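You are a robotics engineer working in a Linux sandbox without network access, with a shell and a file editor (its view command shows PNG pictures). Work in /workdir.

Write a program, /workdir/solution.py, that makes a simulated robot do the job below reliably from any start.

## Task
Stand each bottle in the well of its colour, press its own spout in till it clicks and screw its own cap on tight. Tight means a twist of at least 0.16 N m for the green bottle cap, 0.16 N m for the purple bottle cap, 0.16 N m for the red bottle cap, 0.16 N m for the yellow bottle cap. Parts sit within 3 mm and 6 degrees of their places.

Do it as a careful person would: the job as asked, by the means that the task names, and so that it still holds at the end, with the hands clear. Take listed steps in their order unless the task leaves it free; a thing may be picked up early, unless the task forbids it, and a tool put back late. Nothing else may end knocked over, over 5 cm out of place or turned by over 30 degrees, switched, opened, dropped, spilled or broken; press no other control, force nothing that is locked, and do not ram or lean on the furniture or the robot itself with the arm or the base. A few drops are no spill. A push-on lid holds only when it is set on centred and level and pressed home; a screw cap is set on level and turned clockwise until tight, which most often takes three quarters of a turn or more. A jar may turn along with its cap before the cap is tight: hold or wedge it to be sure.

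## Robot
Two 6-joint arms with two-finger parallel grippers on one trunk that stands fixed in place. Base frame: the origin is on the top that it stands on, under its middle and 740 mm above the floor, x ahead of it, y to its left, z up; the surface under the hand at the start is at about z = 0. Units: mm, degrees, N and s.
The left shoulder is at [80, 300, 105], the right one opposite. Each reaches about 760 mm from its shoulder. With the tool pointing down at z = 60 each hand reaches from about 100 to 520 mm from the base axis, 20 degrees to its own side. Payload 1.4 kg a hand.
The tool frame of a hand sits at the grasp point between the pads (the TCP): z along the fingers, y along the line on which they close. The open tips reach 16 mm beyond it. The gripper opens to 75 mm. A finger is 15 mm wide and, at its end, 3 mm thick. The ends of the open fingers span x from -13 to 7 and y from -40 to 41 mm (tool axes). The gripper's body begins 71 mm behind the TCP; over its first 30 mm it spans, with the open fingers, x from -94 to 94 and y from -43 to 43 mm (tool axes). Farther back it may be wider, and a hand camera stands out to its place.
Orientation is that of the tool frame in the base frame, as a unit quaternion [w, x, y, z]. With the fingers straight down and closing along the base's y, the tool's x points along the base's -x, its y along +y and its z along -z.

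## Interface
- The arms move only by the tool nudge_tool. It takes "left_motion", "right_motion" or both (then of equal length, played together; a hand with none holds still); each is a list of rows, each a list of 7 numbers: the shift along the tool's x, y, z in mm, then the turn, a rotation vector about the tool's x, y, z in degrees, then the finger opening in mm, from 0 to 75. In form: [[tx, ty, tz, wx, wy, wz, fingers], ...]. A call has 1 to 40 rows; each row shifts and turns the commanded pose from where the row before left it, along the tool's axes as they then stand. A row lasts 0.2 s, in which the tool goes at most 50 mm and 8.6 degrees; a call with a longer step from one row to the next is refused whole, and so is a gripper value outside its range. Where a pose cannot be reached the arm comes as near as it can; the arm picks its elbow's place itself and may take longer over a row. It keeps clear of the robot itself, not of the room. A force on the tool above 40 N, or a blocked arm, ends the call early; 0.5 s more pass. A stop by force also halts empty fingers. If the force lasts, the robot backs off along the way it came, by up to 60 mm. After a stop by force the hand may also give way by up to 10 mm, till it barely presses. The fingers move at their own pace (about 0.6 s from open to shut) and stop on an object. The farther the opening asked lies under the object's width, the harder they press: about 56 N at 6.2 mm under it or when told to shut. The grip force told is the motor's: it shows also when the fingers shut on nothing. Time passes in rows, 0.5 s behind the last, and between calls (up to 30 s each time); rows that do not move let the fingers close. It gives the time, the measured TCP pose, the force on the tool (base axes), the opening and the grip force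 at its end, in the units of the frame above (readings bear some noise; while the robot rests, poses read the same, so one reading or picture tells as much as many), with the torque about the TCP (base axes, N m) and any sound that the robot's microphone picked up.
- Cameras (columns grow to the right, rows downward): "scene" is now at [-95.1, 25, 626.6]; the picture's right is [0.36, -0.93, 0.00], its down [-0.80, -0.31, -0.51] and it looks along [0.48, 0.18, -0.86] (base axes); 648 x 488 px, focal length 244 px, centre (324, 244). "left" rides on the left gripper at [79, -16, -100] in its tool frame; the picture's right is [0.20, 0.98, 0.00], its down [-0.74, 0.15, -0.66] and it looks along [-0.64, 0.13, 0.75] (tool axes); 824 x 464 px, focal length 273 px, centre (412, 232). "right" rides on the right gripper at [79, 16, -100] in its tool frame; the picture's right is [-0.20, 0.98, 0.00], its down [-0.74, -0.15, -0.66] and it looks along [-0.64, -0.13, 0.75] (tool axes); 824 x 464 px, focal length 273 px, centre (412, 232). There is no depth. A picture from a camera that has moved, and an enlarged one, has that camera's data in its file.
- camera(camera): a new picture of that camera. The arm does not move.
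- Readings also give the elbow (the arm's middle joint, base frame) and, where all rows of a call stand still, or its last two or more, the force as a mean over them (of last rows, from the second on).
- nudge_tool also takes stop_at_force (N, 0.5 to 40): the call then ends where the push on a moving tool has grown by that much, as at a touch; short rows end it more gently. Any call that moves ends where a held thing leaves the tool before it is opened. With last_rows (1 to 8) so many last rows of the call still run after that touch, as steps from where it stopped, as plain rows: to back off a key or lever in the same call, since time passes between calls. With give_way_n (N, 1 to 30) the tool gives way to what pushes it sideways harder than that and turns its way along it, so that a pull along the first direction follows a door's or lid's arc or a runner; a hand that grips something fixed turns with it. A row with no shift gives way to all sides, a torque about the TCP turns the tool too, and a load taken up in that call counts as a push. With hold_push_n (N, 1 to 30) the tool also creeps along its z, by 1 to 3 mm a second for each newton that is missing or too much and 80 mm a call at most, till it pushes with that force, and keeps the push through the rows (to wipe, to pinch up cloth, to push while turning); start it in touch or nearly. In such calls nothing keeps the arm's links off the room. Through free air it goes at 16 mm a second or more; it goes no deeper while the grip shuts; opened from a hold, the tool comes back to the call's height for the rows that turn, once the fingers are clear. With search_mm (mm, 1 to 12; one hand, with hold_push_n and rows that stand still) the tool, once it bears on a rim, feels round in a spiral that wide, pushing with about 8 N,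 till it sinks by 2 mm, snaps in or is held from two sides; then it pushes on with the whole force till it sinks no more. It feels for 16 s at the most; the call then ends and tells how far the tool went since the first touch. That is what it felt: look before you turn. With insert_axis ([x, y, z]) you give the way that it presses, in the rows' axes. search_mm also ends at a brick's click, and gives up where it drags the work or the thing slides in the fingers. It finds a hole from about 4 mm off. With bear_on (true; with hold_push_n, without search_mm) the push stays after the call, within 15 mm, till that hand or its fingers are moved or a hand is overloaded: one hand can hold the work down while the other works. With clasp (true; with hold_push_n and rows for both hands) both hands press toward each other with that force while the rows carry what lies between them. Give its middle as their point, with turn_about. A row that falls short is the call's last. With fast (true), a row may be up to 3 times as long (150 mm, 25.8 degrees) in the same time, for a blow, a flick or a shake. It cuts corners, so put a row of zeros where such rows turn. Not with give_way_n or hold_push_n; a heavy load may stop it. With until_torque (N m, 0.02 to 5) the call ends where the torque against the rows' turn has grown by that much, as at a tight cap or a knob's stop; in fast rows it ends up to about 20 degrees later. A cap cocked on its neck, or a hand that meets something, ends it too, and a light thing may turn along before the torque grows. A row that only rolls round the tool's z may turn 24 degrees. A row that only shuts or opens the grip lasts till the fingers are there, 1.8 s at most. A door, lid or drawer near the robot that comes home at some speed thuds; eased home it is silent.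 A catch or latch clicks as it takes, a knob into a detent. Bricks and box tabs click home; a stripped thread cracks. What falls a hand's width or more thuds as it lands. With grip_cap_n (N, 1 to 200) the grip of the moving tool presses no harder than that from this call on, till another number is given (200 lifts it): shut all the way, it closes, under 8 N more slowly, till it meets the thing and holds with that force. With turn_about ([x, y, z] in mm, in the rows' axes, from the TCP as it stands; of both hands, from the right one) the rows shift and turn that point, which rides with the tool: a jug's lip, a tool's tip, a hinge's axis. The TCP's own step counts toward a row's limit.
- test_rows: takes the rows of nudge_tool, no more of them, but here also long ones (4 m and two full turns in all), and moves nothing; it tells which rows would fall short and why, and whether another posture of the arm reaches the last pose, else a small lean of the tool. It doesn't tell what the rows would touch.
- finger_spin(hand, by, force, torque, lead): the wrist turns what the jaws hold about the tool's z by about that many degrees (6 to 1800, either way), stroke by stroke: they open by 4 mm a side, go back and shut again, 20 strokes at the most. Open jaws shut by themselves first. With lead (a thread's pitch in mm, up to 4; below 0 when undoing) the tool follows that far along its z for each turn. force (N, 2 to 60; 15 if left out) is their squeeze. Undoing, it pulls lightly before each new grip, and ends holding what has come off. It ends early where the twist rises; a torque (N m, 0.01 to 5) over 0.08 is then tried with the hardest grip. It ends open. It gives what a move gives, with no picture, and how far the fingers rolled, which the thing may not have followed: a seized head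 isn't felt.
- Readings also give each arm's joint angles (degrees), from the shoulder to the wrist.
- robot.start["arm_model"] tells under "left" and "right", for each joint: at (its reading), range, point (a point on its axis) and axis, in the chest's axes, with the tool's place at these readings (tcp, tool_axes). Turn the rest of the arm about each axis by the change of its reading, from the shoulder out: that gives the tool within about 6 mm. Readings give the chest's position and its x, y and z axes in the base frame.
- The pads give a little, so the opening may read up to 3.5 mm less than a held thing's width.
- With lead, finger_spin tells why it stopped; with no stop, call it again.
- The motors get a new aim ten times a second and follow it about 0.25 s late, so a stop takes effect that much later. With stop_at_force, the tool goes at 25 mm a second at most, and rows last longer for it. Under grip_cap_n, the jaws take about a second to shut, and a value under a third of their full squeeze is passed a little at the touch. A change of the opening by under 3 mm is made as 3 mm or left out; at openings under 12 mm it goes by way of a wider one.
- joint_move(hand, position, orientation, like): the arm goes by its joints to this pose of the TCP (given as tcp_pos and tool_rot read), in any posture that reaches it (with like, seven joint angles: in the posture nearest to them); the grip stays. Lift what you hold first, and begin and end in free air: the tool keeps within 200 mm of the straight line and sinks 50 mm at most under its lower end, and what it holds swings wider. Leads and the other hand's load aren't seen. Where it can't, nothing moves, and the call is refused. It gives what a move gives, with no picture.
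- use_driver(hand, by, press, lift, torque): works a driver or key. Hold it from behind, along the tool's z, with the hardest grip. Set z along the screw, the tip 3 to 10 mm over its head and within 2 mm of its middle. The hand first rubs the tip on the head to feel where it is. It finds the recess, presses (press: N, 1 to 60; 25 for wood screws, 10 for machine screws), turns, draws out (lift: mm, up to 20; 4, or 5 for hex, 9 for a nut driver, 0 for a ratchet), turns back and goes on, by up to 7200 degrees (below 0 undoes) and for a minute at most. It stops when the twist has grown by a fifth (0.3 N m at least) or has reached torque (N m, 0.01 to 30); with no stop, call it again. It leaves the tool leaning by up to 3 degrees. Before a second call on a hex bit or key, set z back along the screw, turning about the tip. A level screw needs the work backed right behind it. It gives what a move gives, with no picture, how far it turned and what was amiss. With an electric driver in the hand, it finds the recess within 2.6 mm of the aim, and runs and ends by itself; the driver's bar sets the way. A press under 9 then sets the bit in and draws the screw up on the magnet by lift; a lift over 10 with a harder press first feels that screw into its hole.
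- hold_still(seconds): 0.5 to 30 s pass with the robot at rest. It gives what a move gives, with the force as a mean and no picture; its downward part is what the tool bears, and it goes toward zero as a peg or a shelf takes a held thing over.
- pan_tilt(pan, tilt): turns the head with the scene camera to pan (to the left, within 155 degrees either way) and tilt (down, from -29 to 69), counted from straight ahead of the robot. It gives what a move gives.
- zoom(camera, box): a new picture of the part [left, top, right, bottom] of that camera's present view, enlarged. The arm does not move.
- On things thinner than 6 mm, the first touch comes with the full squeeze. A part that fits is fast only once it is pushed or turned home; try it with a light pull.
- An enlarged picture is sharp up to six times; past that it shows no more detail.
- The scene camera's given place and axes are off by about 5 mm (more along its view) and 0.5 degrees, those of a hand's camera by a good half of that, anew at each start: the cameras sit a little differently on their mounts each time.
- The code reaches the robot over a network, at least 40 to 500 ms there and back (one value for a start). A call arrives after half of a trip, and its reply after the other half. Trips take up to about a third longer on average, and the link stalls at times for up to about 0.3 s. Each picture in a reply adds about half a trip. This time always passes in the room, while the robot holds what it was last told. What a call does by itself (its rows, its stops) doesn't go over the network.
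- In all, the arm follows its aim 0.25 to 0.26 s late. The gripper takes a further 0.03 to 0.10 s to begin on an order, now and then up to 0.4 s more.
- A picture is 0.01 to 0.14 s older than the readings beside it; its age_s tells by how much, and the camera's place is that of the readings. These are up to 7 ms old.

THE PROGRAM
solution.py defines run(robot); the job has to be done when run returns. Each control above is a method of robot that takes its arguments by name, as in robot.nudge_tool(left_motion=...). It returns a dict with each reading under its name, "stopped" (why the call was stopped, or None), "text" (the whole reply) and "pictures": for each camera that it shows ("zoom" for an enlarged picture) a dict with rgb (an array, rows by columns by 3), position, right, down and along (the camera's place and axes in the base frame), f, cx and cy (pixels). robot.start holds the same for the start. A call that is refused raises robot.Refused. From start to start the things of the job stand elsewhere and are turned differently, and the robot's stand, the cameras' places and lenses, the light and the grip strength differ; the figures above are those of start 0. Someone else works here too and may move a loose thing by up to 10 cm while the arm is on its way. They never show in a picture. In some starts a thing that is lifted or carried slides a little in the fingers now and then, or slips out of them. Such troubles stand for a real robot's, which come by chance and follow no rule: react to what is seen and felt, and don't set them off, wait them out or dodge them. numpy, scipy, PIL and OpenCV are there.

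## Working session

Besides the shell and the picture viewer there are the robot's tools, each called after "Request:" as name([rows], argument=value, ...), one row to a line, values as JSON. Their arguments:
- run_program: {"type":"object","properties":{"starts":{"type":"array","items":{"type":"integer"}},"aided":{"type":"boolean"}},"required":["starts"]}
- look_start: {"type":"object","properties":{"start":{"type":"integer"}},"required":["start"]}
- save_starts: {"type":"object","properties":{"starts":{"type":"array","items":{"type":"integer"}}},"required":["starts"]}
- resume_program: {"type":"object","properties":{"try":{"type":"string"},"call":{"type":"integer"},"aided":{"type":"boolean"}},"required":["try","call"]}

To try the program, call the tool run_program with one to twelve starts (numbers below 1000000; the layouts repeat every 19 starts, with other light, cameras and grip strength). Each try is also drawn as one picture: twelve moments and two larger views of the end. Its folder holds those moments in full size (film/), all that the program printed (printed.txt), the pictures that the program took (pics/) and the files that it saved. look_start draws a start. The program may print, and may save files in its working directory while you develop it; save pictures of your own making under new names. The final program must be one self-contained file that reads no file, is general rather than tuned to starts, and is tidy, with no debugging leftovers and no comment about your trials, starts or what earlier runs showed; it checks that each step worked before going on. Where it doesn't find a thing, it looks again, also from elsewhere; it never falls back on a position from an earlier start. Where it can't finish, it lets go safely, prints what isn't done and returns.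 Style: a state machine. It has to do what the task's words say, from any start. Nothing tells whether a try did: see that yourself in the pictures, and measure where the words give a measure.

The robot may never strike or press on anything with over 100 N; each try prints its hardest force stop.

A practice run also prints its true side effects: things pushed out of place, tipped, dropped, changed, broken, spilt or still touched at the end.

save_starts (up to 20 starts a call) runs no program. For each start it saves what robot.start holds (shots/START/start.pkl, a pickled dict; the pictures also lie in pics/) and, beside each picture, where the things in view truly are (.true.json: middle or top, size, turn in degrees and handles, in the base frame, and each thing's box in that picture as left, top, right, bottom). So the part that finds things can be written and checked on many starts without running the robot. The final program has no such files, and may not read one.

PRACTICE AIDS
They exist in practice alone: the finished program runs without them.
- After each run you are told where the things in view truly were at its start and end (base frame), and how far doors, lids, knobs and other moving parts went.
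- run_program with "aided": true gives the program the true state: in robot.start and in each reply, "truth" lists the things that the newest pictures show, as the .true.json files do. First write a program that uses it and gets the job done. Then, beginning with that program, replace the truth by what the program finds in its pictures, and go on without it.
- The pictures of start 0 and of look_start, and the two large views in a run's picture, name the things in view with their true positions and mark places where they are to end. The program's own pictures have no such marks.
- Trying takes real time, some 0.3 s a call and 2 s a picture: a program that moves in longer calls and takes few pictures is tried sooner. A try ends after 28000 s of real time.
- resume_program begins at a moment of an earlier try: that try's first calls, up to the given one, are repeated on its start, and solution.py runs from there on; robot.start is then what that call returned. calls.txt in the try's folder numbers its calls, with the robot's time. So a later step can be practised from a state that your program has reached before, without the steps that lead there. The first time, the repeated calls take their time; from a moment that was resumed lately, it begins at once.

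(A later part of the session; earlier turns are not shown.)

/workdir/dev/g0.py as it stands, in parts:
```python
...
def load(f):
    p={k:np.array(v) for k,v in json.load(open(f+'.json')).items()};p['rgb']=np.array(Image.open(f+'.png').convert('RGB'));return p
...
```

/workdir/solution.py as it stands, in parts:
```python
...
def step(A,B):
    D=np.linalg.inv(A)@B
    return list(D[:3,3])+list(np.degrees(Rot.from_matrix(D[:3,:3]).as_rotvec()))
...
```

View /workdir/v/m.png

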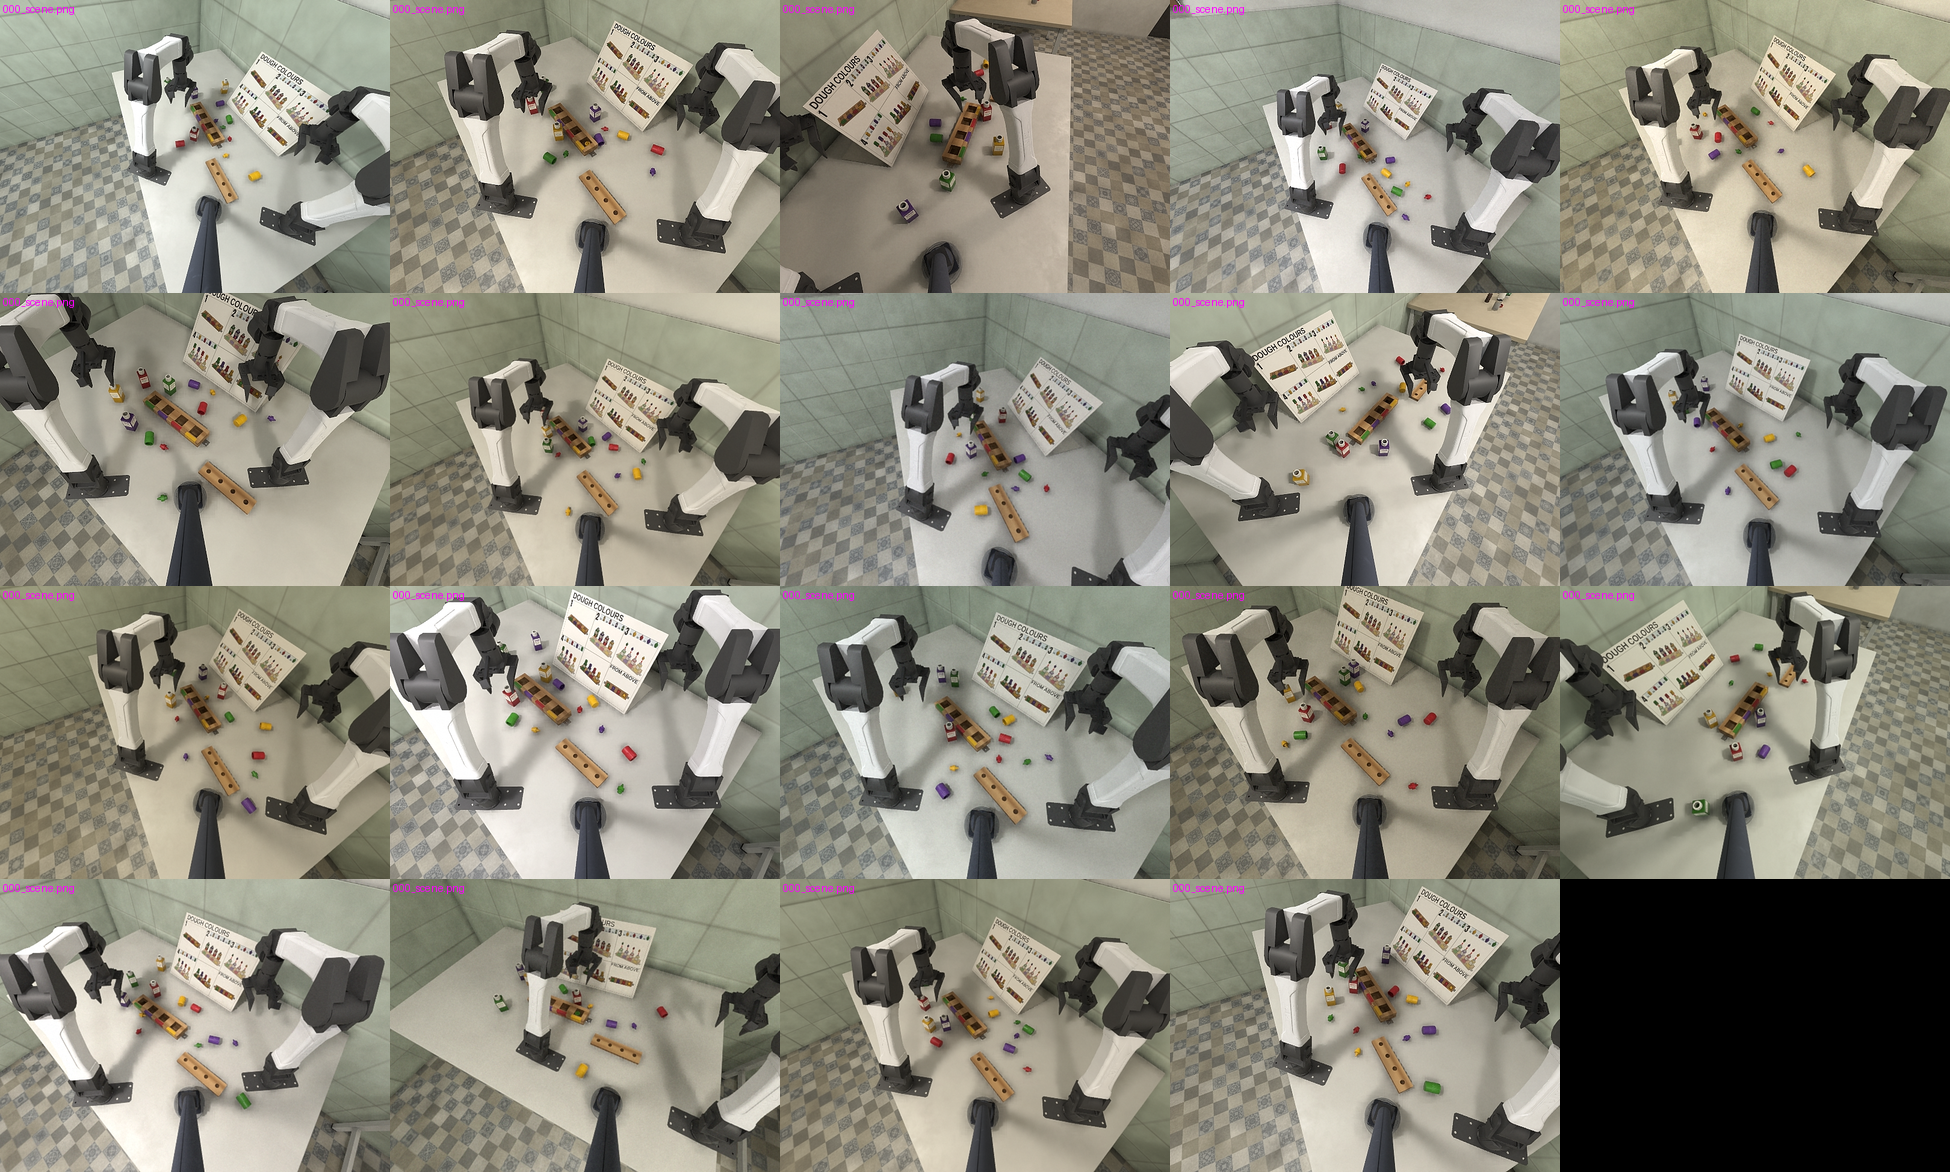

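```bash
mkdir -p /workdir/src; cd /workdir; cat > src/10_geometry.py <<'E'
"""Stands four bottles in their wells, presses their spouts in and screws their caps on.

Lengths are in mm, angles in degrees. Poses are 4 x 4 matrices, and most functions take
whole stacks of them.
"""
import cv2
import numpy as np
from scipy.optimize import least_squares
from scipy.sparse.csgraph import dijkstra
from scipy.spatial.transform import Rotation

RNG = np.random.default_rng(0)


class Trouble(Exception):
    """A step did not work out."""


# ---------------------------------------------------------------- poses and kinematics

X, Y, Z = range(3)


def shift(x=0.0, y=0.0, z=0.0):
    xyz = np.stack(np.broadcast_arrays(x, y, z), -1)
    pose = np.tile(np.eye(4), xyz.shape[:-1] + (1, 1))
    pose[..., :3, 3] = xyz
    return pose


def turn(axis, degrees):
    angle = np.radians(degrees)
    i, j = (axis + 1) % 3, (axis + 2) % 3
    pose = np.tile(np.eye(4), np.shape(angle) + (1, 1))
    pose[..., i, i] = pose[..., j, j] = np.cos(angle)
    pose[..., j, i], pose[..., i, j] = np.sin(angle), -np.sin(angle)
    return pose


def make_pose(rotation, position):
    pose = shift(*position)
    pose[:3, :3] = rotation.as_matrix()
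    return pose


def twist(step):
    """The pose for a shift and a rotation vector."""
    return make_pose(Rotation.from_rotvec(step[3:6], degrees=True), step[:3])


def untwist(pose):
    rotation = Rotation.from_matrix(pose[..., :3, :3]).as_rotvec(degrees=True)
    return np.concatenate([pose[..., :3, 3], rotation], -1)


def nudged(pose, step, pivot):
    """The pose after a step in the axes of its parent frame, turning about the pivot."""
    return shift(*pivot) @ twist(step) @ shift(*-pivot) @ pose


def inv(pose):
    return np.linalg.inv(pose)


def apply(pose, points):
    points = np.asarray(points, float)
    moved = np.atleast_2d(points) @ np.swapaxes(pose[..., :3, :3], -1, -2) + pose[..., None, :3, 3]
    return moved[..., 0, :] if points.ndim == 1 else moved


def norm(vectors):
    return np.linalg.norm(vectors, axis=-1)


def tilt(pose):
    """The angle between a pose's z and the vertical."""
    return np.degrees(np.arccos(np.clip(pose[..., 2, 2], -1, 1)))


def grid(*axes):
    """All combinations of the given values, one to a row."""
    return np.stack(np.meshgrid(*axes, indexing='ij'), -1).reshape(-1, len(axes)).astype(float)


def chain(q):
    """The frames of upper arm, forearm, wrist and tool in an arm's own frame."""
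    q = np.moveaxis(np.asarray(q, float), -1, 0)
    upper = turn(Z, q[0]) @ shift(20) @ turn(Y, q[1])
    fore = upper @ shift(z=264) @ turn(Y, q[2])
    wrist = fore @ shift(245, 0, 60) @ turn(Y, q[3])
    tool = wrist @ shift(74) @ turn(Z, q[4]) @ turn(X, q[5]) @ shift(166.3, 0, -44) @ turn(Y, 90)
    return upper, fore, wrist, tool


def solve_chain(tool):
    """The joint angles for a tool pose in an arm's own frame; NaN where it is too far."""
    x, y, z = np.moveaxis(apply(tool, [-44, 0, -166.3]), -1, 0)
    swing = np.degrees(np.arctan2(y, x))
    hand = turn(Z, -swing) @ tool @ turn(Y, -90)
    pitch = np.arctan2(-hand[..., 2, 0], hand[..., 0, 0])
    out, up = np.hypot(x, y) - 20 - 74 * np.cos(pitch), z + 74 * np.sin(pitch)
    span, fore = np.hypot(out, up), np.hypot(245, 60)
    with np.errstate(invalid='ignore'):
        shoulder = np.arctan2(out, up) - np.arccos((264**2 + span**2 - fore**2) / (2 * 264 * span))
        elbow = np.arccos((span**2 - 264**2 - fore**2) / (2 * 264 * fore)) - np.arctan2(245, 60)
    return np.degrees(np.stack([
        np.radians(swing), shoulder, elbow, pitch - shoulder - elbow,
        np.arcsin(np.clip(hand[..., 1, 0], -1, 1)), np.arctan2(-hand[..., 1, 2], hand[..., 1, 1])], -1))
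E
cat > dev/collect.py <<'E'
import pickle
def run(robot):
    r=robot.start;log={}
    def mosaic():
        out=[]
        for j in range(3):
            for i in range(3):
                r=robot.zoom(camera='scene',box=[216*i,round(162.67*j),216*(i+1),round(162.67*j)+163])
                out.append(r['pictures']['zoom'])
        return out
    rows={}
    for h,s in(('left',1),('right',-1)):
        w,x,y,z=r[h+'_tool_rot'];M=make_pose(Rotation.from_quat([x,y,z,w]),r[h+'_tcp_pos']);B=shift(60,300*s,105)
        q0=solve_chain(inv(B)@M);q1=np.array([q0[0],-20,12,82,0,0]);q2=q1.copy();q2[0]=58*s
        Q=np.r_[np.linspace(q0,q1,16),np.linspace(q1,q2,15),[q2]*2];P=chain(Q)[3]
        rows[h+'_motion']=[[float(v) for v in x]+[75] for x in untwist(inv(P[:-1])@P[1:])]
    r=robot.nudge_tool(**rows);print(r['stopped'],r['left_tcp_pos'],r['right_tcp_pos'])
    c=robot.camera(camera='scene')
    log=dict(full=c['pictures']['scene'],truth=c['truth'],tiles=mosaic())
    pickle.dump(log,open('log.pkl','wb'))
E
cat src/10_geometry.py dev/collect.py > solution.py; python3 - <<'E'
exec(open('/workdir/src/10_geometry.py').read())
import pickle
np.set_printoptions(precision=1,suppress=True)
for s in range(19):
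    d=pickle.load(open(f'/workdir/shots/{s}/start.pkl','rb'))
    for h,sg in(('left',1),('right',-1)):
        w,x,y,z=d[h+'_tool_rot'];M=make_pose(Rotation.from_quat([x,y,z,w]),d[h+'_tcp_pos']);B=shift(60,300*sg,105)
        a=d[h+'_joint angles'];q=np.array([-sg*a[0],a[1],a[3]-90,a[4],sg*(a[5]-90),-sg*a[6]])
        print(np.abs(solve_chain(inv(B)@M)-q).max().round(2),np.abs(B@chain(solve_chain(inv(B)@M))[3]-M).max().round(5),end=' | ')
print(chain([0,-20,12,82,0,0])[3][:3,3]+[0,0,105])
E
```

```text
0.13 0.0 | 0.08 0.0 | 0.1 0.0 | 0.09 0.0 | 0.13 0.0 | 0.12 0.0 | 0.1 0.0 | 0.1 0.0 | 0.09 0.0 | 0.09 0.0 | 0.03 0.0 | 0.11 0.0 | 0.05 0.0 | 0.09 0.0 | 0.09 0.0 | 0.07 0.0 | 0.07 0.0 | 0.19 0.0 | 0.04 0.0 | 0.05 0.0 | 0.13 0.0 | 0.05 0.0 | 0.06 0.0 | 0.04 0.0 | 0.08 0.0 | 0.11 0.0 | 0.13 0.0 | 0.1 0.0 | 0.1 0.0 | 0.08 0.0 | 0.12 0.0 | 0.04 0.0 | 0.07 0.0 | 0.11 0.0 | 0.1 0.0 | 0.06 0.0 | 0.07 0.0 | 0.06 0.0 | [187.9   0.  203.5]
```

Request:
run_program(starts=[0,1,2,3,4,5,6,7,8,9,10,11], aided=true)

```text
start 0: the program ran to its end; ended at 9 s after 11 calls; force stops 0; side effects: none; picture: runs/007_start0/film.png
truly, at the start (base frame, mm): green bottle middle [603.0, 465.0, 44.0], turned 75.0 degrees; purple bottle middle [599.0, 290.0, 44.0], turned -133.0 degrees; red bottle middle [306.0, 174.0, 44.0], turned 180.0 degrees; yellow bottle middle [714.0, 129.0, 44.0], turned -63.0 degrees; green spout middle [423.0, 56.0, 11.0], turned -80.0 degrees; green bottle cap middle [482.0, 36.0, 16.0], turned 28.0 degrees; purple spout middle [455.0, 103.0, 11.0], turned 150.0 degrees; purple bottle cap middle [585.0, 119.0, 16.0], turned -50.0 degrees; red spout middle [364.0, 3.0, 11.0], turned -162.0 degrees; red bottle cap middle [239.0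, 224.0, 16.0], turned 122.0 degrees; yellow spout middle [262.0, -6.0, 11.0], turned 135.0 degrees; yellow bottle cap middle [204.0, -147.0, 16.0], turned -46.0 degrees; bottle leaflet middle [557.0, -139.0, 133.0], turned -129.0 degrees; spout board middle [140.0, -13.0, 8.0], turned -135.0 degrees
truly, at the end (base frame, mm): green bottle middle [603.0, 465.0, 44.0], turned 75.0 degrees; purple bottle middle [599.0, 290.0, 44.0], turned -133.0 degrees; red bottle middle [306.0, 174.0, 44.0], turned 180.0 degrees; yellow bottle middle [714.0, 129.0, 44.0], turned -63.0 degrees; green spout middle [423.0, 56.0, 11.0], turned -80.0 degrees; green bottle cap middle [482.0, 36.0, 16.0], turned 28.0 degrees; purple spout middle [455.0, 103.0, 11.0], turned 150.0 degrees; purple bottle cap middle [585.0, 119.0, 16.0], turned -50.0 degrees; red spout middle [364.0, 3.0, 11.0], turned -162.0 degrees; red bottle cap middle [239.0, 224.0, 16.0], turned 122.0 degrees; yellow spout middle [262.0, -6.0, 11.0], turned 135.0 degrees; yellow bottle cap middle [204.0, -147.0, 16.0], turned -46.0 degrees
None [159.4, 460.4, 202.2] [158.4, -459.7, 203.1]

start 1: the program ran to its end; ended at 9 s after 11 calls; force stops 0; side effects: none; picture: runs/007_start1/film.png
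truly, at the start (base frame, mm): green bottle middle [642.0, 331.0, 44.0], turned -105.0 degrees; purple bottle middle [497.0, 57.0, 44.0], turned 44.0 degrees; red bottle middle [495.0, 347.0, 44.0], turned 28.0 degrees; yellow bottle middle [366.0, 192.0, 44.0], turned 108.0 degrees; green spout middle [280.0, 144.0, 11.0], turned -3.0 degrees; green bottle cap middle [250.0, 200.0, 16.0], turned -116.0 degrees; purple spout middle [258.0, -192.0, 11.0], turned -5.0 degrees; purple bottle cap middle [371.0, 23.0, 16.0], turned -153.0 degrees; red spout middle [436.0, 7.0, 11.0], turned -89.0 degrees; red bottle cap middle [359.0, -212.0, 16.0], turned -107.0 degrees; yellow spout middle [335.0, 66.0, 24.0], turned 168.0 degrees; yellow bottle cap middle [410.0, -74.0, 16.0], turned -106.0 degrees; bottle leaflet middle [670.0, -80.0, 133.0], turned -136.0 degrees; spout board middle [140.0, -13.0, 8.0], turned -135.0 degrees
truly, at the end (base frame, mm): green bottle middle [642.0, 331.0, 44.0], turned -105.0 degrees; purple bottle middle [497.0, 57.0, 44.0], turned 44.0 degrees; red bottle middle [495.0, 347.0, 44.0], turned 28.0 degrees; yellow bottle middle [366.0, 192.0, 44.0], turned 108.0 degrees; green spout middle [280.0, 144.0, 11.0], turned -3.0 degrees; green bottle cap middle [250.0, 200.0, 16.0], turned -116.0 degrees; purple spout middle [258.0, -192.0, 11.0], turned -5.0 degrees; purple bottle cap middle [371.0, 23.0, 16.0], turned -153.0 degrees; red spout middle [436.0, 7.0, 11.0], turned -89.0 degrees; red bottle cap middle [359.0, -212.0, 16.0], turned -107.0 degrees; yellow spout middle [335.0, 66.0, 24.0], turned 168.0 degrees; yellow bottle cap middle [410.0, -74.0, 16.0], turned -106.0 degrees
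None [158.8, 459.1, 202.1] [160.6, -460.3, 202.9]

start 2: the program ran to its end; ended at 8 s after 11 calls; force stops 0; side effects: none; picture: runs/007_start2/film.png
truly, at the start (base frame, mm): green bottle middle [202.0, -108.0, 44.0], turned 128.0 degrees; purple bottle middle [169.0, 34.0, 44.0], turned -168.0 degrees; red bottle middle [410.0, -373.0, 44.0], turned -10.0 degrees; yellow bottle middle [241.0, -323.0, 44.0], turned 63.0 degrees; green spout middle [552.0, -340.0, 11.0], turned 57.0 degrees; green bottle cap middle [397.0, -148.0, 16.0], turned 56.0 degrees; purple spout middle [687.0, -335.0, 11.0], turned 21.0 degrees; purple bottle cap middle [472.0, -174.0, 16.0], turned 59.0 degrees; red bottle cap middle [679.0, -492.0, 16.0], turned -88.0 degrees; yellow spout middle [465.0, -589.0, 11.0], turned -44.0 degrees; yellow bottle cap middle [734.0, -569.0, 16.0], turned 146.0 degrees; spout board middle [543.0, -532.0, 8.0], turned -45.0 degrees; bottle leaflet middle [584.0, -19.0, 133.0], turned -39.0 degrees
truly, at the end (base frame, mm): green bottle middle [202.0, -108.0, 44.0], turned 128.0 degrees; purple bottle middle [169.0, 34.0, 44.0], turned -168.0 degrees; red bottle middle [410.0, -373.0, 44.0], turned -10.0 degrees; yellow bottle middle [241.0, -323.0, 44.0], turned 63.0 degrees; green spout middle [552.0, -340.0, 11.0], turned 57.0 degrees; green bottle cap middle [397.0, -148.0, 16.0], turned 56.0 degrees; purple spout middle [687.0, -335.0, 11.0], turned 21.0 degrees; purple bottle cap middle [472.0, -174.0, 16.0], turned 59.0 degrees; red spout middle [736.0, -425.0, 11.0], turned 11.0 degrees; red bottle cap middle [679.0, -492.0, 16.0], turned -88.0 degrees; yellow spout middle [465.0, -589.0, 11.0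], turned -44.0 degrees; yellow bottle cap middle [734.0, -569.0, 16.0], turned 146.0 degrees; spout board middle [543.0, -532.0, 8.0], turned -45.0 degrees
None [158.9, 459.0, 203.8] [159.1, -458.0, 203.1]

start 3: the program ran to its end; ended at 10 s after 11 calls; force stops 0; side effects: none; picture: runs/007_start3/film.png
truly, at the start (base frame, mm): green bottle middle [310.0, 334.0, 44.0], turned -74.0 degrees; purple bottle middle [559.0, 164.0, 44.0], turned -25.0 degrees; red bottle middle [534.0, 397.0, 44.0], turned -136.0 degrees; yellow bottle middle [696.0, 376.0, 44.0], turned -126.0 degrees; green spout middle [349.0, 149.0, 11.0], turned -124.0 degrees; green bottle cap middle [197.0, -58.0, 16.0], turned -105.0 degrees; purple spout middle [97.0, -103.0, 11.0], turned 61.0 degrees; purple bottle cap middle [357.0, -13.0, 16.0], turned 112.0 degrees; red spout middle [201.0, -191.0, 11.0], turned -63.0 degrees; red bottle cap middle [256.0, 213.0, 16.0], turned 16.0 degrees; yellow spout middle [246.0, -106.0, 11.0], turned 147.0 degrees; yellow bottle cap middle [277.0, -2.0, 16.0], turned 59.0 degrees; spout board middle [175.0, 23.0, 8.0], turned -135.0 degrees; bottle leaflet middle [736.0, 10.0, 133.0], turned -131.0 degrees
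truly, at the end (base frame, mm): green bottle middle [310.0, 334.0, 44.0], turned -74.0 degrees; purple bottle middle [559.0, 164.0, 44.0], turned -25.0 degrees; red bottle middle [534.0, 397.0, 44.0], turned -136.0 degrees; yellow bottle middle [696.0, 376.0, 44.0], turned -126.0 degrees; green spout middle [349.0, 149.0, 11.0], turned -124.0 degrees; green bottle cap middle [197.0, -58.0, 16.0], turned -105.0 degrees; purple spout middle [97.0, -103.0, 11.0], turned 61.0 degrees; purple bottle cap middle [357.0, -13.0, 16.0], turned 112.0 degrees; red spout middle [201.0, -191.0, 11.0], turned -63.0 degrees; red bottle cap middle [256.0, 213.0, 16.0], turned 16.0 degrees; yellow spout middle [246.0, -106.0, 11.0], turned 147.0 degrees; yellow bottle cap middle [277.0, -2.0, 16.0], turned 59.0 degrees
None [160.2, 459.8, 204.4] [160.9, -458.2, 203.0]

start 4: the program ran to its end; ended at 9 s after 11 calls; force stops 0; side effects: none; picture: runs/007_start4/film.png
truly, at the start (base frame, mm): green bottle middle [294.0, 461.0, 44.0], turned 31.0 degrees; purple bottle middle [659.0, 442.0, 44.0], turned -116.0 degrees; red bottle middle [363.0, 351.0, 44.0], turned 180.0 degrees; green spout middle [297.0, 141.0, 11.0], turned -116.0 degrees; green bottle cap middle [560.0, 96.0, 16.0], turned 51.0 degrees; purple spout middle [324.0, -50.0, 11.0], turned -56.0 degrees; purple bottle cap middle [264.0, 241.0, 16.0], turned 139.0 degrees; red spout middle [492.0, 9.0, 11.0], turned -106.0 degrees; red bottle cap middle [359.0, 249.0, 16.0], turned 14.0 degrees; yellow spout middle [509.0, 365.0, 11.0], turned -144.0 degrees; yellow bottle cap middle [237.0, -170.0, 16.0], turned -142.0 degrees; spout board middle [175.0, 23.0, 8.0], turned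 -135.0 degrees; bottle leaflet middle [675.0, -52.0, 133.0], turned -141.0 degrees
truly, at the end (base frame, mm): green bottle middle [294.0, 461.0, 44.0], turned 31.0 degrees; purple bottle middle [659.0, 442.0, 44.0], turned -116.0 degrees; red bottle middle [363.0, 351.0, 44.0], turned 180.0 degrees; yellow bottle middle [812.0, 481.0, 44.0], turned 74.0 degrees; green spout middle [297.0, 141.0, 11.0], turned -116.0 degrees; green bottle cap middle [560.0, 96.0, 16.0], turned 51.0 degrees; purple spout middle [324.0, -50.0, 11.0], turned -56.0 degrees; purple bottle cap middle [264.0, 241.0, 16.0], turned 139.0 degrees; red spout middle [492.0, 9.0, 11.0], turned -106.0 degrees; red bottle cap middle [359.0, 249.0, 16.0], turned 14.0 degrees; yellow spout middle [509.0, 365.0, 11.0], turned -144.0 degrees; yellow bottle cap middle [237.0, -170.0, 16.0], turned -142.0 degrees
None [158.3, 458.5, 202.9] [160.1, -458.8, 202.4]

start 5: the program ran to its end; ended at 8 s after 11 calls; force stops 0; side effects: none; picture: runs/007_start5/film.png
truly, at the start (base frame, mm): green bottle middle [452.0, 63.0, 44.0], turned -134.0 degrees; purple bottle middle [286.0, 209.0, 44.0], turned -109.0 degrees; red bottle middle [496.0, 171.0, 44.0], turned 20.0 degrees; yellow bottle middle [423.0, 273.0, 44.0], turned 84.0 degrees; green spout middle [10.0, 89.0, 11.0], turned -82.0 degrees; green bottle cap middle [223.0, 138.0, 16.0], turned -180.0 degrees; purple spout middle [284.0, -332.0, 11.0], turned 55.0 degrees; purple bottle cap middle [473.0, -40.0, 16.0], turned 62.0 degrees; red spout middle [186.0, 84.0, 11.0], turned 60.0 degrees; red bottle cap middle [346.0, -65.0, 16.0], turned 161.0 degrees; yellow spout middle [432.0, -114.0, 11.0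], turned -156.0 degrees; yellow bottle cap middle [280.0, -205.0, 16.0], turned -52.0 degrees; bottle leaflet middle [541.0, -208.0, 133.0], turned -138.0 degrees; spout board middle [34.0, -119.0, 8.0], turned -135.0 degrees
truly, at the end (base frame, mm): green bottle middle [452.0, 63.0, 44.0], turned -134.0 degrees; purple bottle middle [286.0, 209.0, 44.0], turned -109.0 degrees; red bottle middle [496.0, 171.0, 44.0], turned 20.0 degrees; yellow bottle middle [423.0, 273.0, 44.0], turned 84.0 degrees; green spout middle [10.0, 89.0, 11.0], turned -82.0 degrees; green bottle cap middle [223.0, 138.0, 16.0], turned -180.0 degrees; purple spout middle [284.0, -332.0, 11.0], turned 55.0 degrees; purple bottle cap middle [473.0, -40.0, 16.0], turned 62.0 degrees; red spout middle [186.0, 84.0, 11.0], turned 60.0 degrees; red bottle cap middle [346.0, -65.0, 16.0], turned 161.0 degrees; yellow spout middle [432.0, -114.0, 11.0], turned -156.0 degrees; yellow bottle cap middle [280.0, -205.0, 16.0], turned -52.0 degrees; spout board middle [34.0, -119.0, 8.0], turned -135.0 degrees
None [160.4, 458.7, 202.1] [160.9, -458.1, 203.0]

start 6: the program ran to its end; ended at 9 s after 11 calls; force stops 0; side effects: none; picture: runs/007_start6/film.png
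truly, at the start (base frame, mm): green bottle middle [322.0, 231.0, 44.0], turned 0.0 degrees; purple bottle middle [478.0, 83.0, 44.0], turned -38.0 degrees; red bottle middle [545.0, 312.0, 44.0], turned 97.0 degrees; yellow bottle middle [409.0, 260.0, 44.0], turned 141.0 degrees; green spout middle [300.0, -222.0, 11.0], turned 7.0 degrees; green bottle cap middle [389.0, 27.0, 16.0], turned -162.0 degrees; purple spout middle [219.0, -102.0, 11.0], turned 131.0 degrees; purple bottle cap middle [429.0, -47.0, 16.0], turned -40.0 degrees; red spout middle [292.0, 182.0, 11.0], turned -36.0 degrees; red bottle cap middle [363.0, -82.0, 16.0], turned 87.0 degrees; yellow spout middle [52.0, 86.0, 11.0], turned -175.0 degrees; yellow bottle cap middle [232.0, -184.0, 16.0], turned 7.0 degrees; bottle leaflet middle [567.0, -130.0, 133.0], turned -134.0 degrees; spout board middle [140.0, -13.0, 8.0], turned -135.0 degrees
truly, at the end (base frame, mm): green bottle middle [322.0, 231.0, 44.0], turned 0.0 degrees; purple bottle middle [478.0, 83.0, 44.0], turned -38.0 degrees; red bottle middle [545.0, 312.0, 44.0], turned 97.0 degrees; yellow bottle middle [409.0, 260.0, 44.0], turned 141.0 degrees; green spout middle [300.0, -222.0, 11.0], turned 7.0 degrees; green bottle cap middle [389.0, 27.0, 16.0], turned -162.0 degrees; purple spout middle [219.0, -102.0, 11.0], turned 131.0 degrees; purple bottle cap middle [429.0, -47.0, 16.0], turned -40.0 degrees; red spout middle [292.0, 182.0, 11.0], turned -36.0 degrees; red bottle cap middle [363.0, -82.0, 16.0], turned 87.0 degrees; yellow spout middle [52.0, 86.0, 11.0], turned -175.0 degrees; yellow bottle cap middle [232.0, -184.0, 16.0], turned 7.0 degrees
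None [158.7, 460.5, 203.4] [158.8, -460.5, 204.3]

start 7: the program ran to its end; ended at 13 s after 11 calls; force stops 0; side effects: none; picture: runs/007_start7/film.png
truly, at the start (base frame, mm): green bottle middle [587.0, 325.0, 44.0], turned 69.0 degrees; purple bottle middle [360.0, 241.0, 44.0], turned -123.0 degrees; red bottle middle [641.0, 183.0, 44.0], turned 118.0 degrees; yellow bottle middle [777.0, 362.0, 44.0], turned 159.0 degrees; green spout middle [286.0, 146.0, 11.0], turned 137.0 degrees; green bottle cap middle [337.0, -7.0, 16.0], turned -116.0 degrees; purple spout middle [268.0, 16.0, 11.0], turned -76.0 degrees; purple bottle cap middle [412.0, 32.0, 16.0], turned 137.0 degrees; red spout middle [318.0, -97.0, 11.0], turned 178.0 degrees; red bottle cap middle [296.0, 315.0, 16.0], turned -169.0 degrees; yellow spout middle [446.0, 348.0, 11.0], turned -18.0 degrees; yellow bottle cap middle [138.0, 108.0, 16.0], turned -62.0 degrees; spout board middle [175.0, 23.0, 8.0], turned -135.0 degrees; bottle leaflet middle [702.0, -13.0, 133.0], turned -140.0 degrees
truly, at the end (base frame, mm): green bottle middle [587.0, 325.0, 44.0], turned 69.0 degrees; purple bottle middle [360.0, 241.0, 44.0], turned -123.0 degrees; red bottle middle [641.0, 183.0, 44.0], turned 118.0 degrees; yellow bottle middle [777.0, 362.0, 44.0], turned 159.0 degrees; green spout middle [286.0, 146.0, 11.0], turned 137.0 degrees; green bottle cap middle [337.0, -7.0, 16.0], turned -116.0 degrees; purple spout middle [268.0, 16.0, 11.0], turned -76.0 degrees; purple bottle cap middle [412.0, 32.0, 16.0], turned 137.0 degrees; red spout middle [318.0, -97.0, 11.0], turned 178.0 degrees; red bottle cap middle [296.0, 315.0, 16.0], turned -169.0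 degrees; yellow spout middle [446.0, 348.0, 11.0], turned -18.0 degrees; yellow bottle cap middle [138.0, 108.0, 16.0], turned -62.0 degrees
None [158.5, 459.5, 202.7] [159.5, -459.0, 203.4]

start 8: the program ran to its end; ended at 8 s after 11 calls; force stops 0; side effects: none; picture: runs/007_start8/film.png
truly, at the start (base frame, mm): green bottle middle [275.0, 70.0, 44.0], turned 50.0 degrees; purple bottle middle [210.0, -119.0, 44.0], turned 84.0 degrees; red bottle middle [229.0, 35.0, 44.0], turned -50.0 degrees; yellow bottle middle [134.0, 187.0, 44.0], turned 89.0 degrees; green spout middle [569.0, -79.0, 11.0], turned -116.0 degrees; green bottle cap middle [312.0, -345.0, 16.0], turned 36.0 degrees; purple spout middle [597.0, -147.0, 11.0], turned 26.0 degrees; purple bottle cap middle [380.0, -447.0, 16.0], turned 19.0 degrees; red spout middle [656.0, -533.0, 11.0], turned -163.0 degrees; red bottle cap middle [755.0, -323.0, 16.0], turned -155.0 degrees; yellow spout middle [447.0, 26.0, 11.0], turned -84.0 degrees; yellow bottle cap middle [544.0, -283.0, 16.0], turned -18.0 degrees; spout board middle [543.0, -390.0, 8.0], turned -45.0 degrees; bottle leaflet middle [617.0, 132.0, 133.0], turned -45.0 degrees
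truly, at the end (base frame, mm): green bottle middle [275.0, 70.0, 44.0], turned 50.0 degrees; purple bottle middle [210.0, -119.0, 44.0], turned 84.0 degrees; red bottle middle [229.0, 35.0, 44.0], turned -50.0 degrees; yellow bottle middle [134.0, 187.0, 44.0], turned 89.0 degrees; green spout middle [569.0, -79.0, 11.0], turned -116.0 degrees; green bottle cap middle [312.0, -345.0, 16.0], turned 36.0 degrees; purple spout middle [597.0, -147.0, 11.0], turned 26.0 degrees; purple bottle cap middle [380.0, -447.0, 16.0], turned 19.0 degrees; red spout middle [656.0, -533.0, 11.0], turned -163.0 degrees; red bottle cap middle [755.0, -323.0, 16.0], turned -155.0 degrees; yellow spout middle [447.0, 26.0, 11.0], turned -84.0 degrees; yellow bottle cap middle [544.0, -283.0, 16.0], turned -18.0 degrees; spout board middle [543.0, -390.0, 8.0], turned -45.0 degrees
None [159.7, 460.0, 203.0] [159.1, -459.1, 202.4]

start 9: the program ran to its end; ended at 13 s after 11 calls; force stops 0; side effects: none; picture: runs/007_start9/film.png
truly, at the start (base frame, mm): green bottle middle [562.0, 421.0, 44.0], turned 115.0 degrees; purple bottle middle [764.0, 355.0, 44.0], turned -175.0 degrees; red bottle middle [678.0, 427.0, 44.0], turned 42.0 degrees; yellow bottle middle [630.0, 496.0, 44.0], turned 109.0 degrees; green spout middle [436.0, -165.0, 11.0], turned 36.0 degrees; green bottle cap middle [267.0, -57.0, 16.0], turned 112.0 degrees; purple spout middle [146.0, 125.0, 11.0], turned -179.0 degrees; purple bottle cap middle [479.0, 333.0, 16.0], turned -163.0 degrees; red spout middle [329.0, 222.0, 11.0], turned 156.0 degrees; red bottle cap middle [240.0, -112.0, 16.0], turned -44.0 degrees; yellow spout middle [476.0, 117.0, 11.0], turned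 -32.0 degrees; yellow bottle cap middle [403.0, -25.0, 16.0], turned -63.0 degrees; spout board middle [175.0, 23.0, 8.0], turned -135.0 degrees; bottle leaflet middle [725.0, 18.0, 133.0], turned -127.0 degrees
truly, at the end (base frame, mm): green bottle middle [562.0, 421.0, 44.0], turned 115.0 degrees; purple bottle middle [764.0, 355.0, 44.0], turned -175.0 degrees; red bottle middle [678.0, 427.0, 44.0], turned 42.0 degrees; yellow bottle middle [630.0, 496.0, 44.0], turned 109.0 degrees; green spout middle [436.0, -165.0, 11.0], turned 36.0 degrees; green bottle cap middle [267.0, -57.0, 16.0], turned 112.0 degrees; purple spout middle [146.0, 125.0, 11.0], turned -179.0 degrees; purple bottle cap middle [479.0, 333.0, 16.0], turned -163.0 degrees; red spout middle [329.0, 222.0, 11.0], turned 156.0 degrees; red bottle cap middle [240.0, -112.0, 16.0], turned -44.0 degrees; yellow spout middle [476.0, 117.0, 11.0], turned -32.0 degrees; yellow bottle cap middle [403.0, -25.0, 16.0], turned -63.0 degrees
None [159.7, 458.1, 203.3] [157.7, -458.5, 202.0]

start 10: the program ran to its end; ended at 9 s after 11 calls; force stops 0; side effects: none; picture: runs/007_start10/film.png
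truly, at the start (base frame, mm): green bottle middle [620.0, 364.0, 44.0], turned 163.0 degrees; purple bottle middle [639.0, 194.0, 44.0], turned 137.0 degrees; red bottle middle [529.0, 61.0, 44.0], turned 83.0 degrees; yellow bottle middle [398.0, 288.0, 44.0], turned -106.0 degrees; green spout middle [157.0, -150.0, 11.0], turned 45.0 degrees; green bottle cap middle [398.0, -4.0, 16.0], turned 41.0 degrees; purple spout middle [148.0, 128.0, 11.0], turned 17.0 degrees; purple bottle cap middle [39.0, -138.0, 16.0], turned 52.0 degrees; red spout middle [317.0, 228.0, 11.0], turned 10.0 degrees; red bottle cap middle [240.0, -152.0, 16.0], turned 107.0 degrees; yellow spout middle [490.0, 130.0, 11.0], turned -26.0 degrees; yellow bottle cap middle [395.0, -169.0, 16.0], turned 97.0 degrees; bottle leaflet middle [688.0, -28.0, 133.0], turned -134.0 degrees; spout board middle [140.0, -13.0, 8.0], turned -135.0 degrees
truly, at the end (base frame, mm): green bottle middle [620.0, 364.0, 44.0], turned 163.0 degrees; purple bottle middle [639.0, 194.0, 44.0], turned 137.0 degrees; red bottle middle [529.0, 61.0, 44.0], turned 83.0 degrees; yellow bottle middle [398.0, 288.0, 44.0], turned -106.0 degrees; green spout middle [157.0, -150.0, 11.0], turned 45.0 degrees; green bottle cap middle [398.0, -4.0, 16.0], turned 41.0 degrees; purple spout middle [148.0, 128.0, 11.0], turned 17.0 degrees; purple bottle cap middle [39.0, -138.0, 16.0], turned 52.0 degrees; red spout middle [317.0, 228.0, 11.0], turned 10.0 degrees; red bottle cap middle [240.0, -152.0, 16.0], turned 107.0 degrees; yellow spout middle [490.0, 130.0, 11.0], turned -26.0 degrees; yellow bottle cap middle [395.0, -169.0, 16.0], turned 97.0 degrees
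None [158.8, 459.6, 203.0] [159.4, -458.5, 201.9]

start 11: the program ran to its end; ended at 8 s after 11 calls; force stops 0; side effects: none; picture: runs/007_start11/film.png
truly, at the start (base frame, mm): green bottle middle [710.0, 383.0, 44.0], turned -13.0 degrees; purple bottle middle [787.0, 237.0, 44.0], turned 112.0 degrees; red bottle middle [439.0, 294.0, 44.0], turned 54.0 degrees; yellow bottle middle [567.0, 173.0, 44.0], turned -116.0 degrees; green spout middle [83.0, -103.0, 11.0], turned 153.0 degrees; green bottle cap middle [344.0, 279.0, 16.0], turned 159.0 degrees; purple spout middle [304.0, -54.0, 11.0], turned 166.0 degrees; purple bottle cap middle [523.0, 117.0, 16.0], turned -137.0 degrees; red spout middle [396.0, 27.0, 11.0], turned 171.0 degrees; red bottle cap middle [201.0, -141.0, 16.0], turned -146.0 degrees; yellow spout middle [300.0, 186.0, 11.0], turned 77.0 degrees; yellow bottle cap middle [429.0, -25.0, 16.0], turned 26.0 degrees; bottle leaflet middle [587.0, -61.0, 133.0], turned -134.0 degrees; spout board middle [175.0, 23.0, 8.0], turned -135.0 degrees
truly, at the end (base frame, mm): green bottle middle [710.0, 383.0, 44.0], turned -13.0 degrees; purple bottle middle [787.0, 237.0, 44.0], turned 112.0 degrees; red bottle middle [439.0, 294.0, 44.0], turned 54.0 degrees; yellow bottle middle [567.0, 173.0, 44.0], turned -116.0 degrees; green spout middle [83.0, -103.0, 11.0], turned 153.0 degrees; green bottle cap middle [344.0, 279.0, 16.0], turned 159.0 degrees; purple spout middle [304.0, -54.0, 11.0], turned 166.0 degrees; purple bottle cap middle [523.0, 117.0, 16.0], turned -137.0 degrees; red spout middle [396.0, 27.0, 11.0], turned 171.0 degrees; red bottle cap middle [201.0, -141.0, 16.0], turned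 -146.0 degrees; yellow spout middle [300.0, 186.0, 11.0], turned 77.0 degrees; yellow bottle cap middle [429.0, -25.0, 16.0], turned 26.0 degrees
None [160.0, 458.9, 202.0] [159.6, -461.0, 202.4]
```

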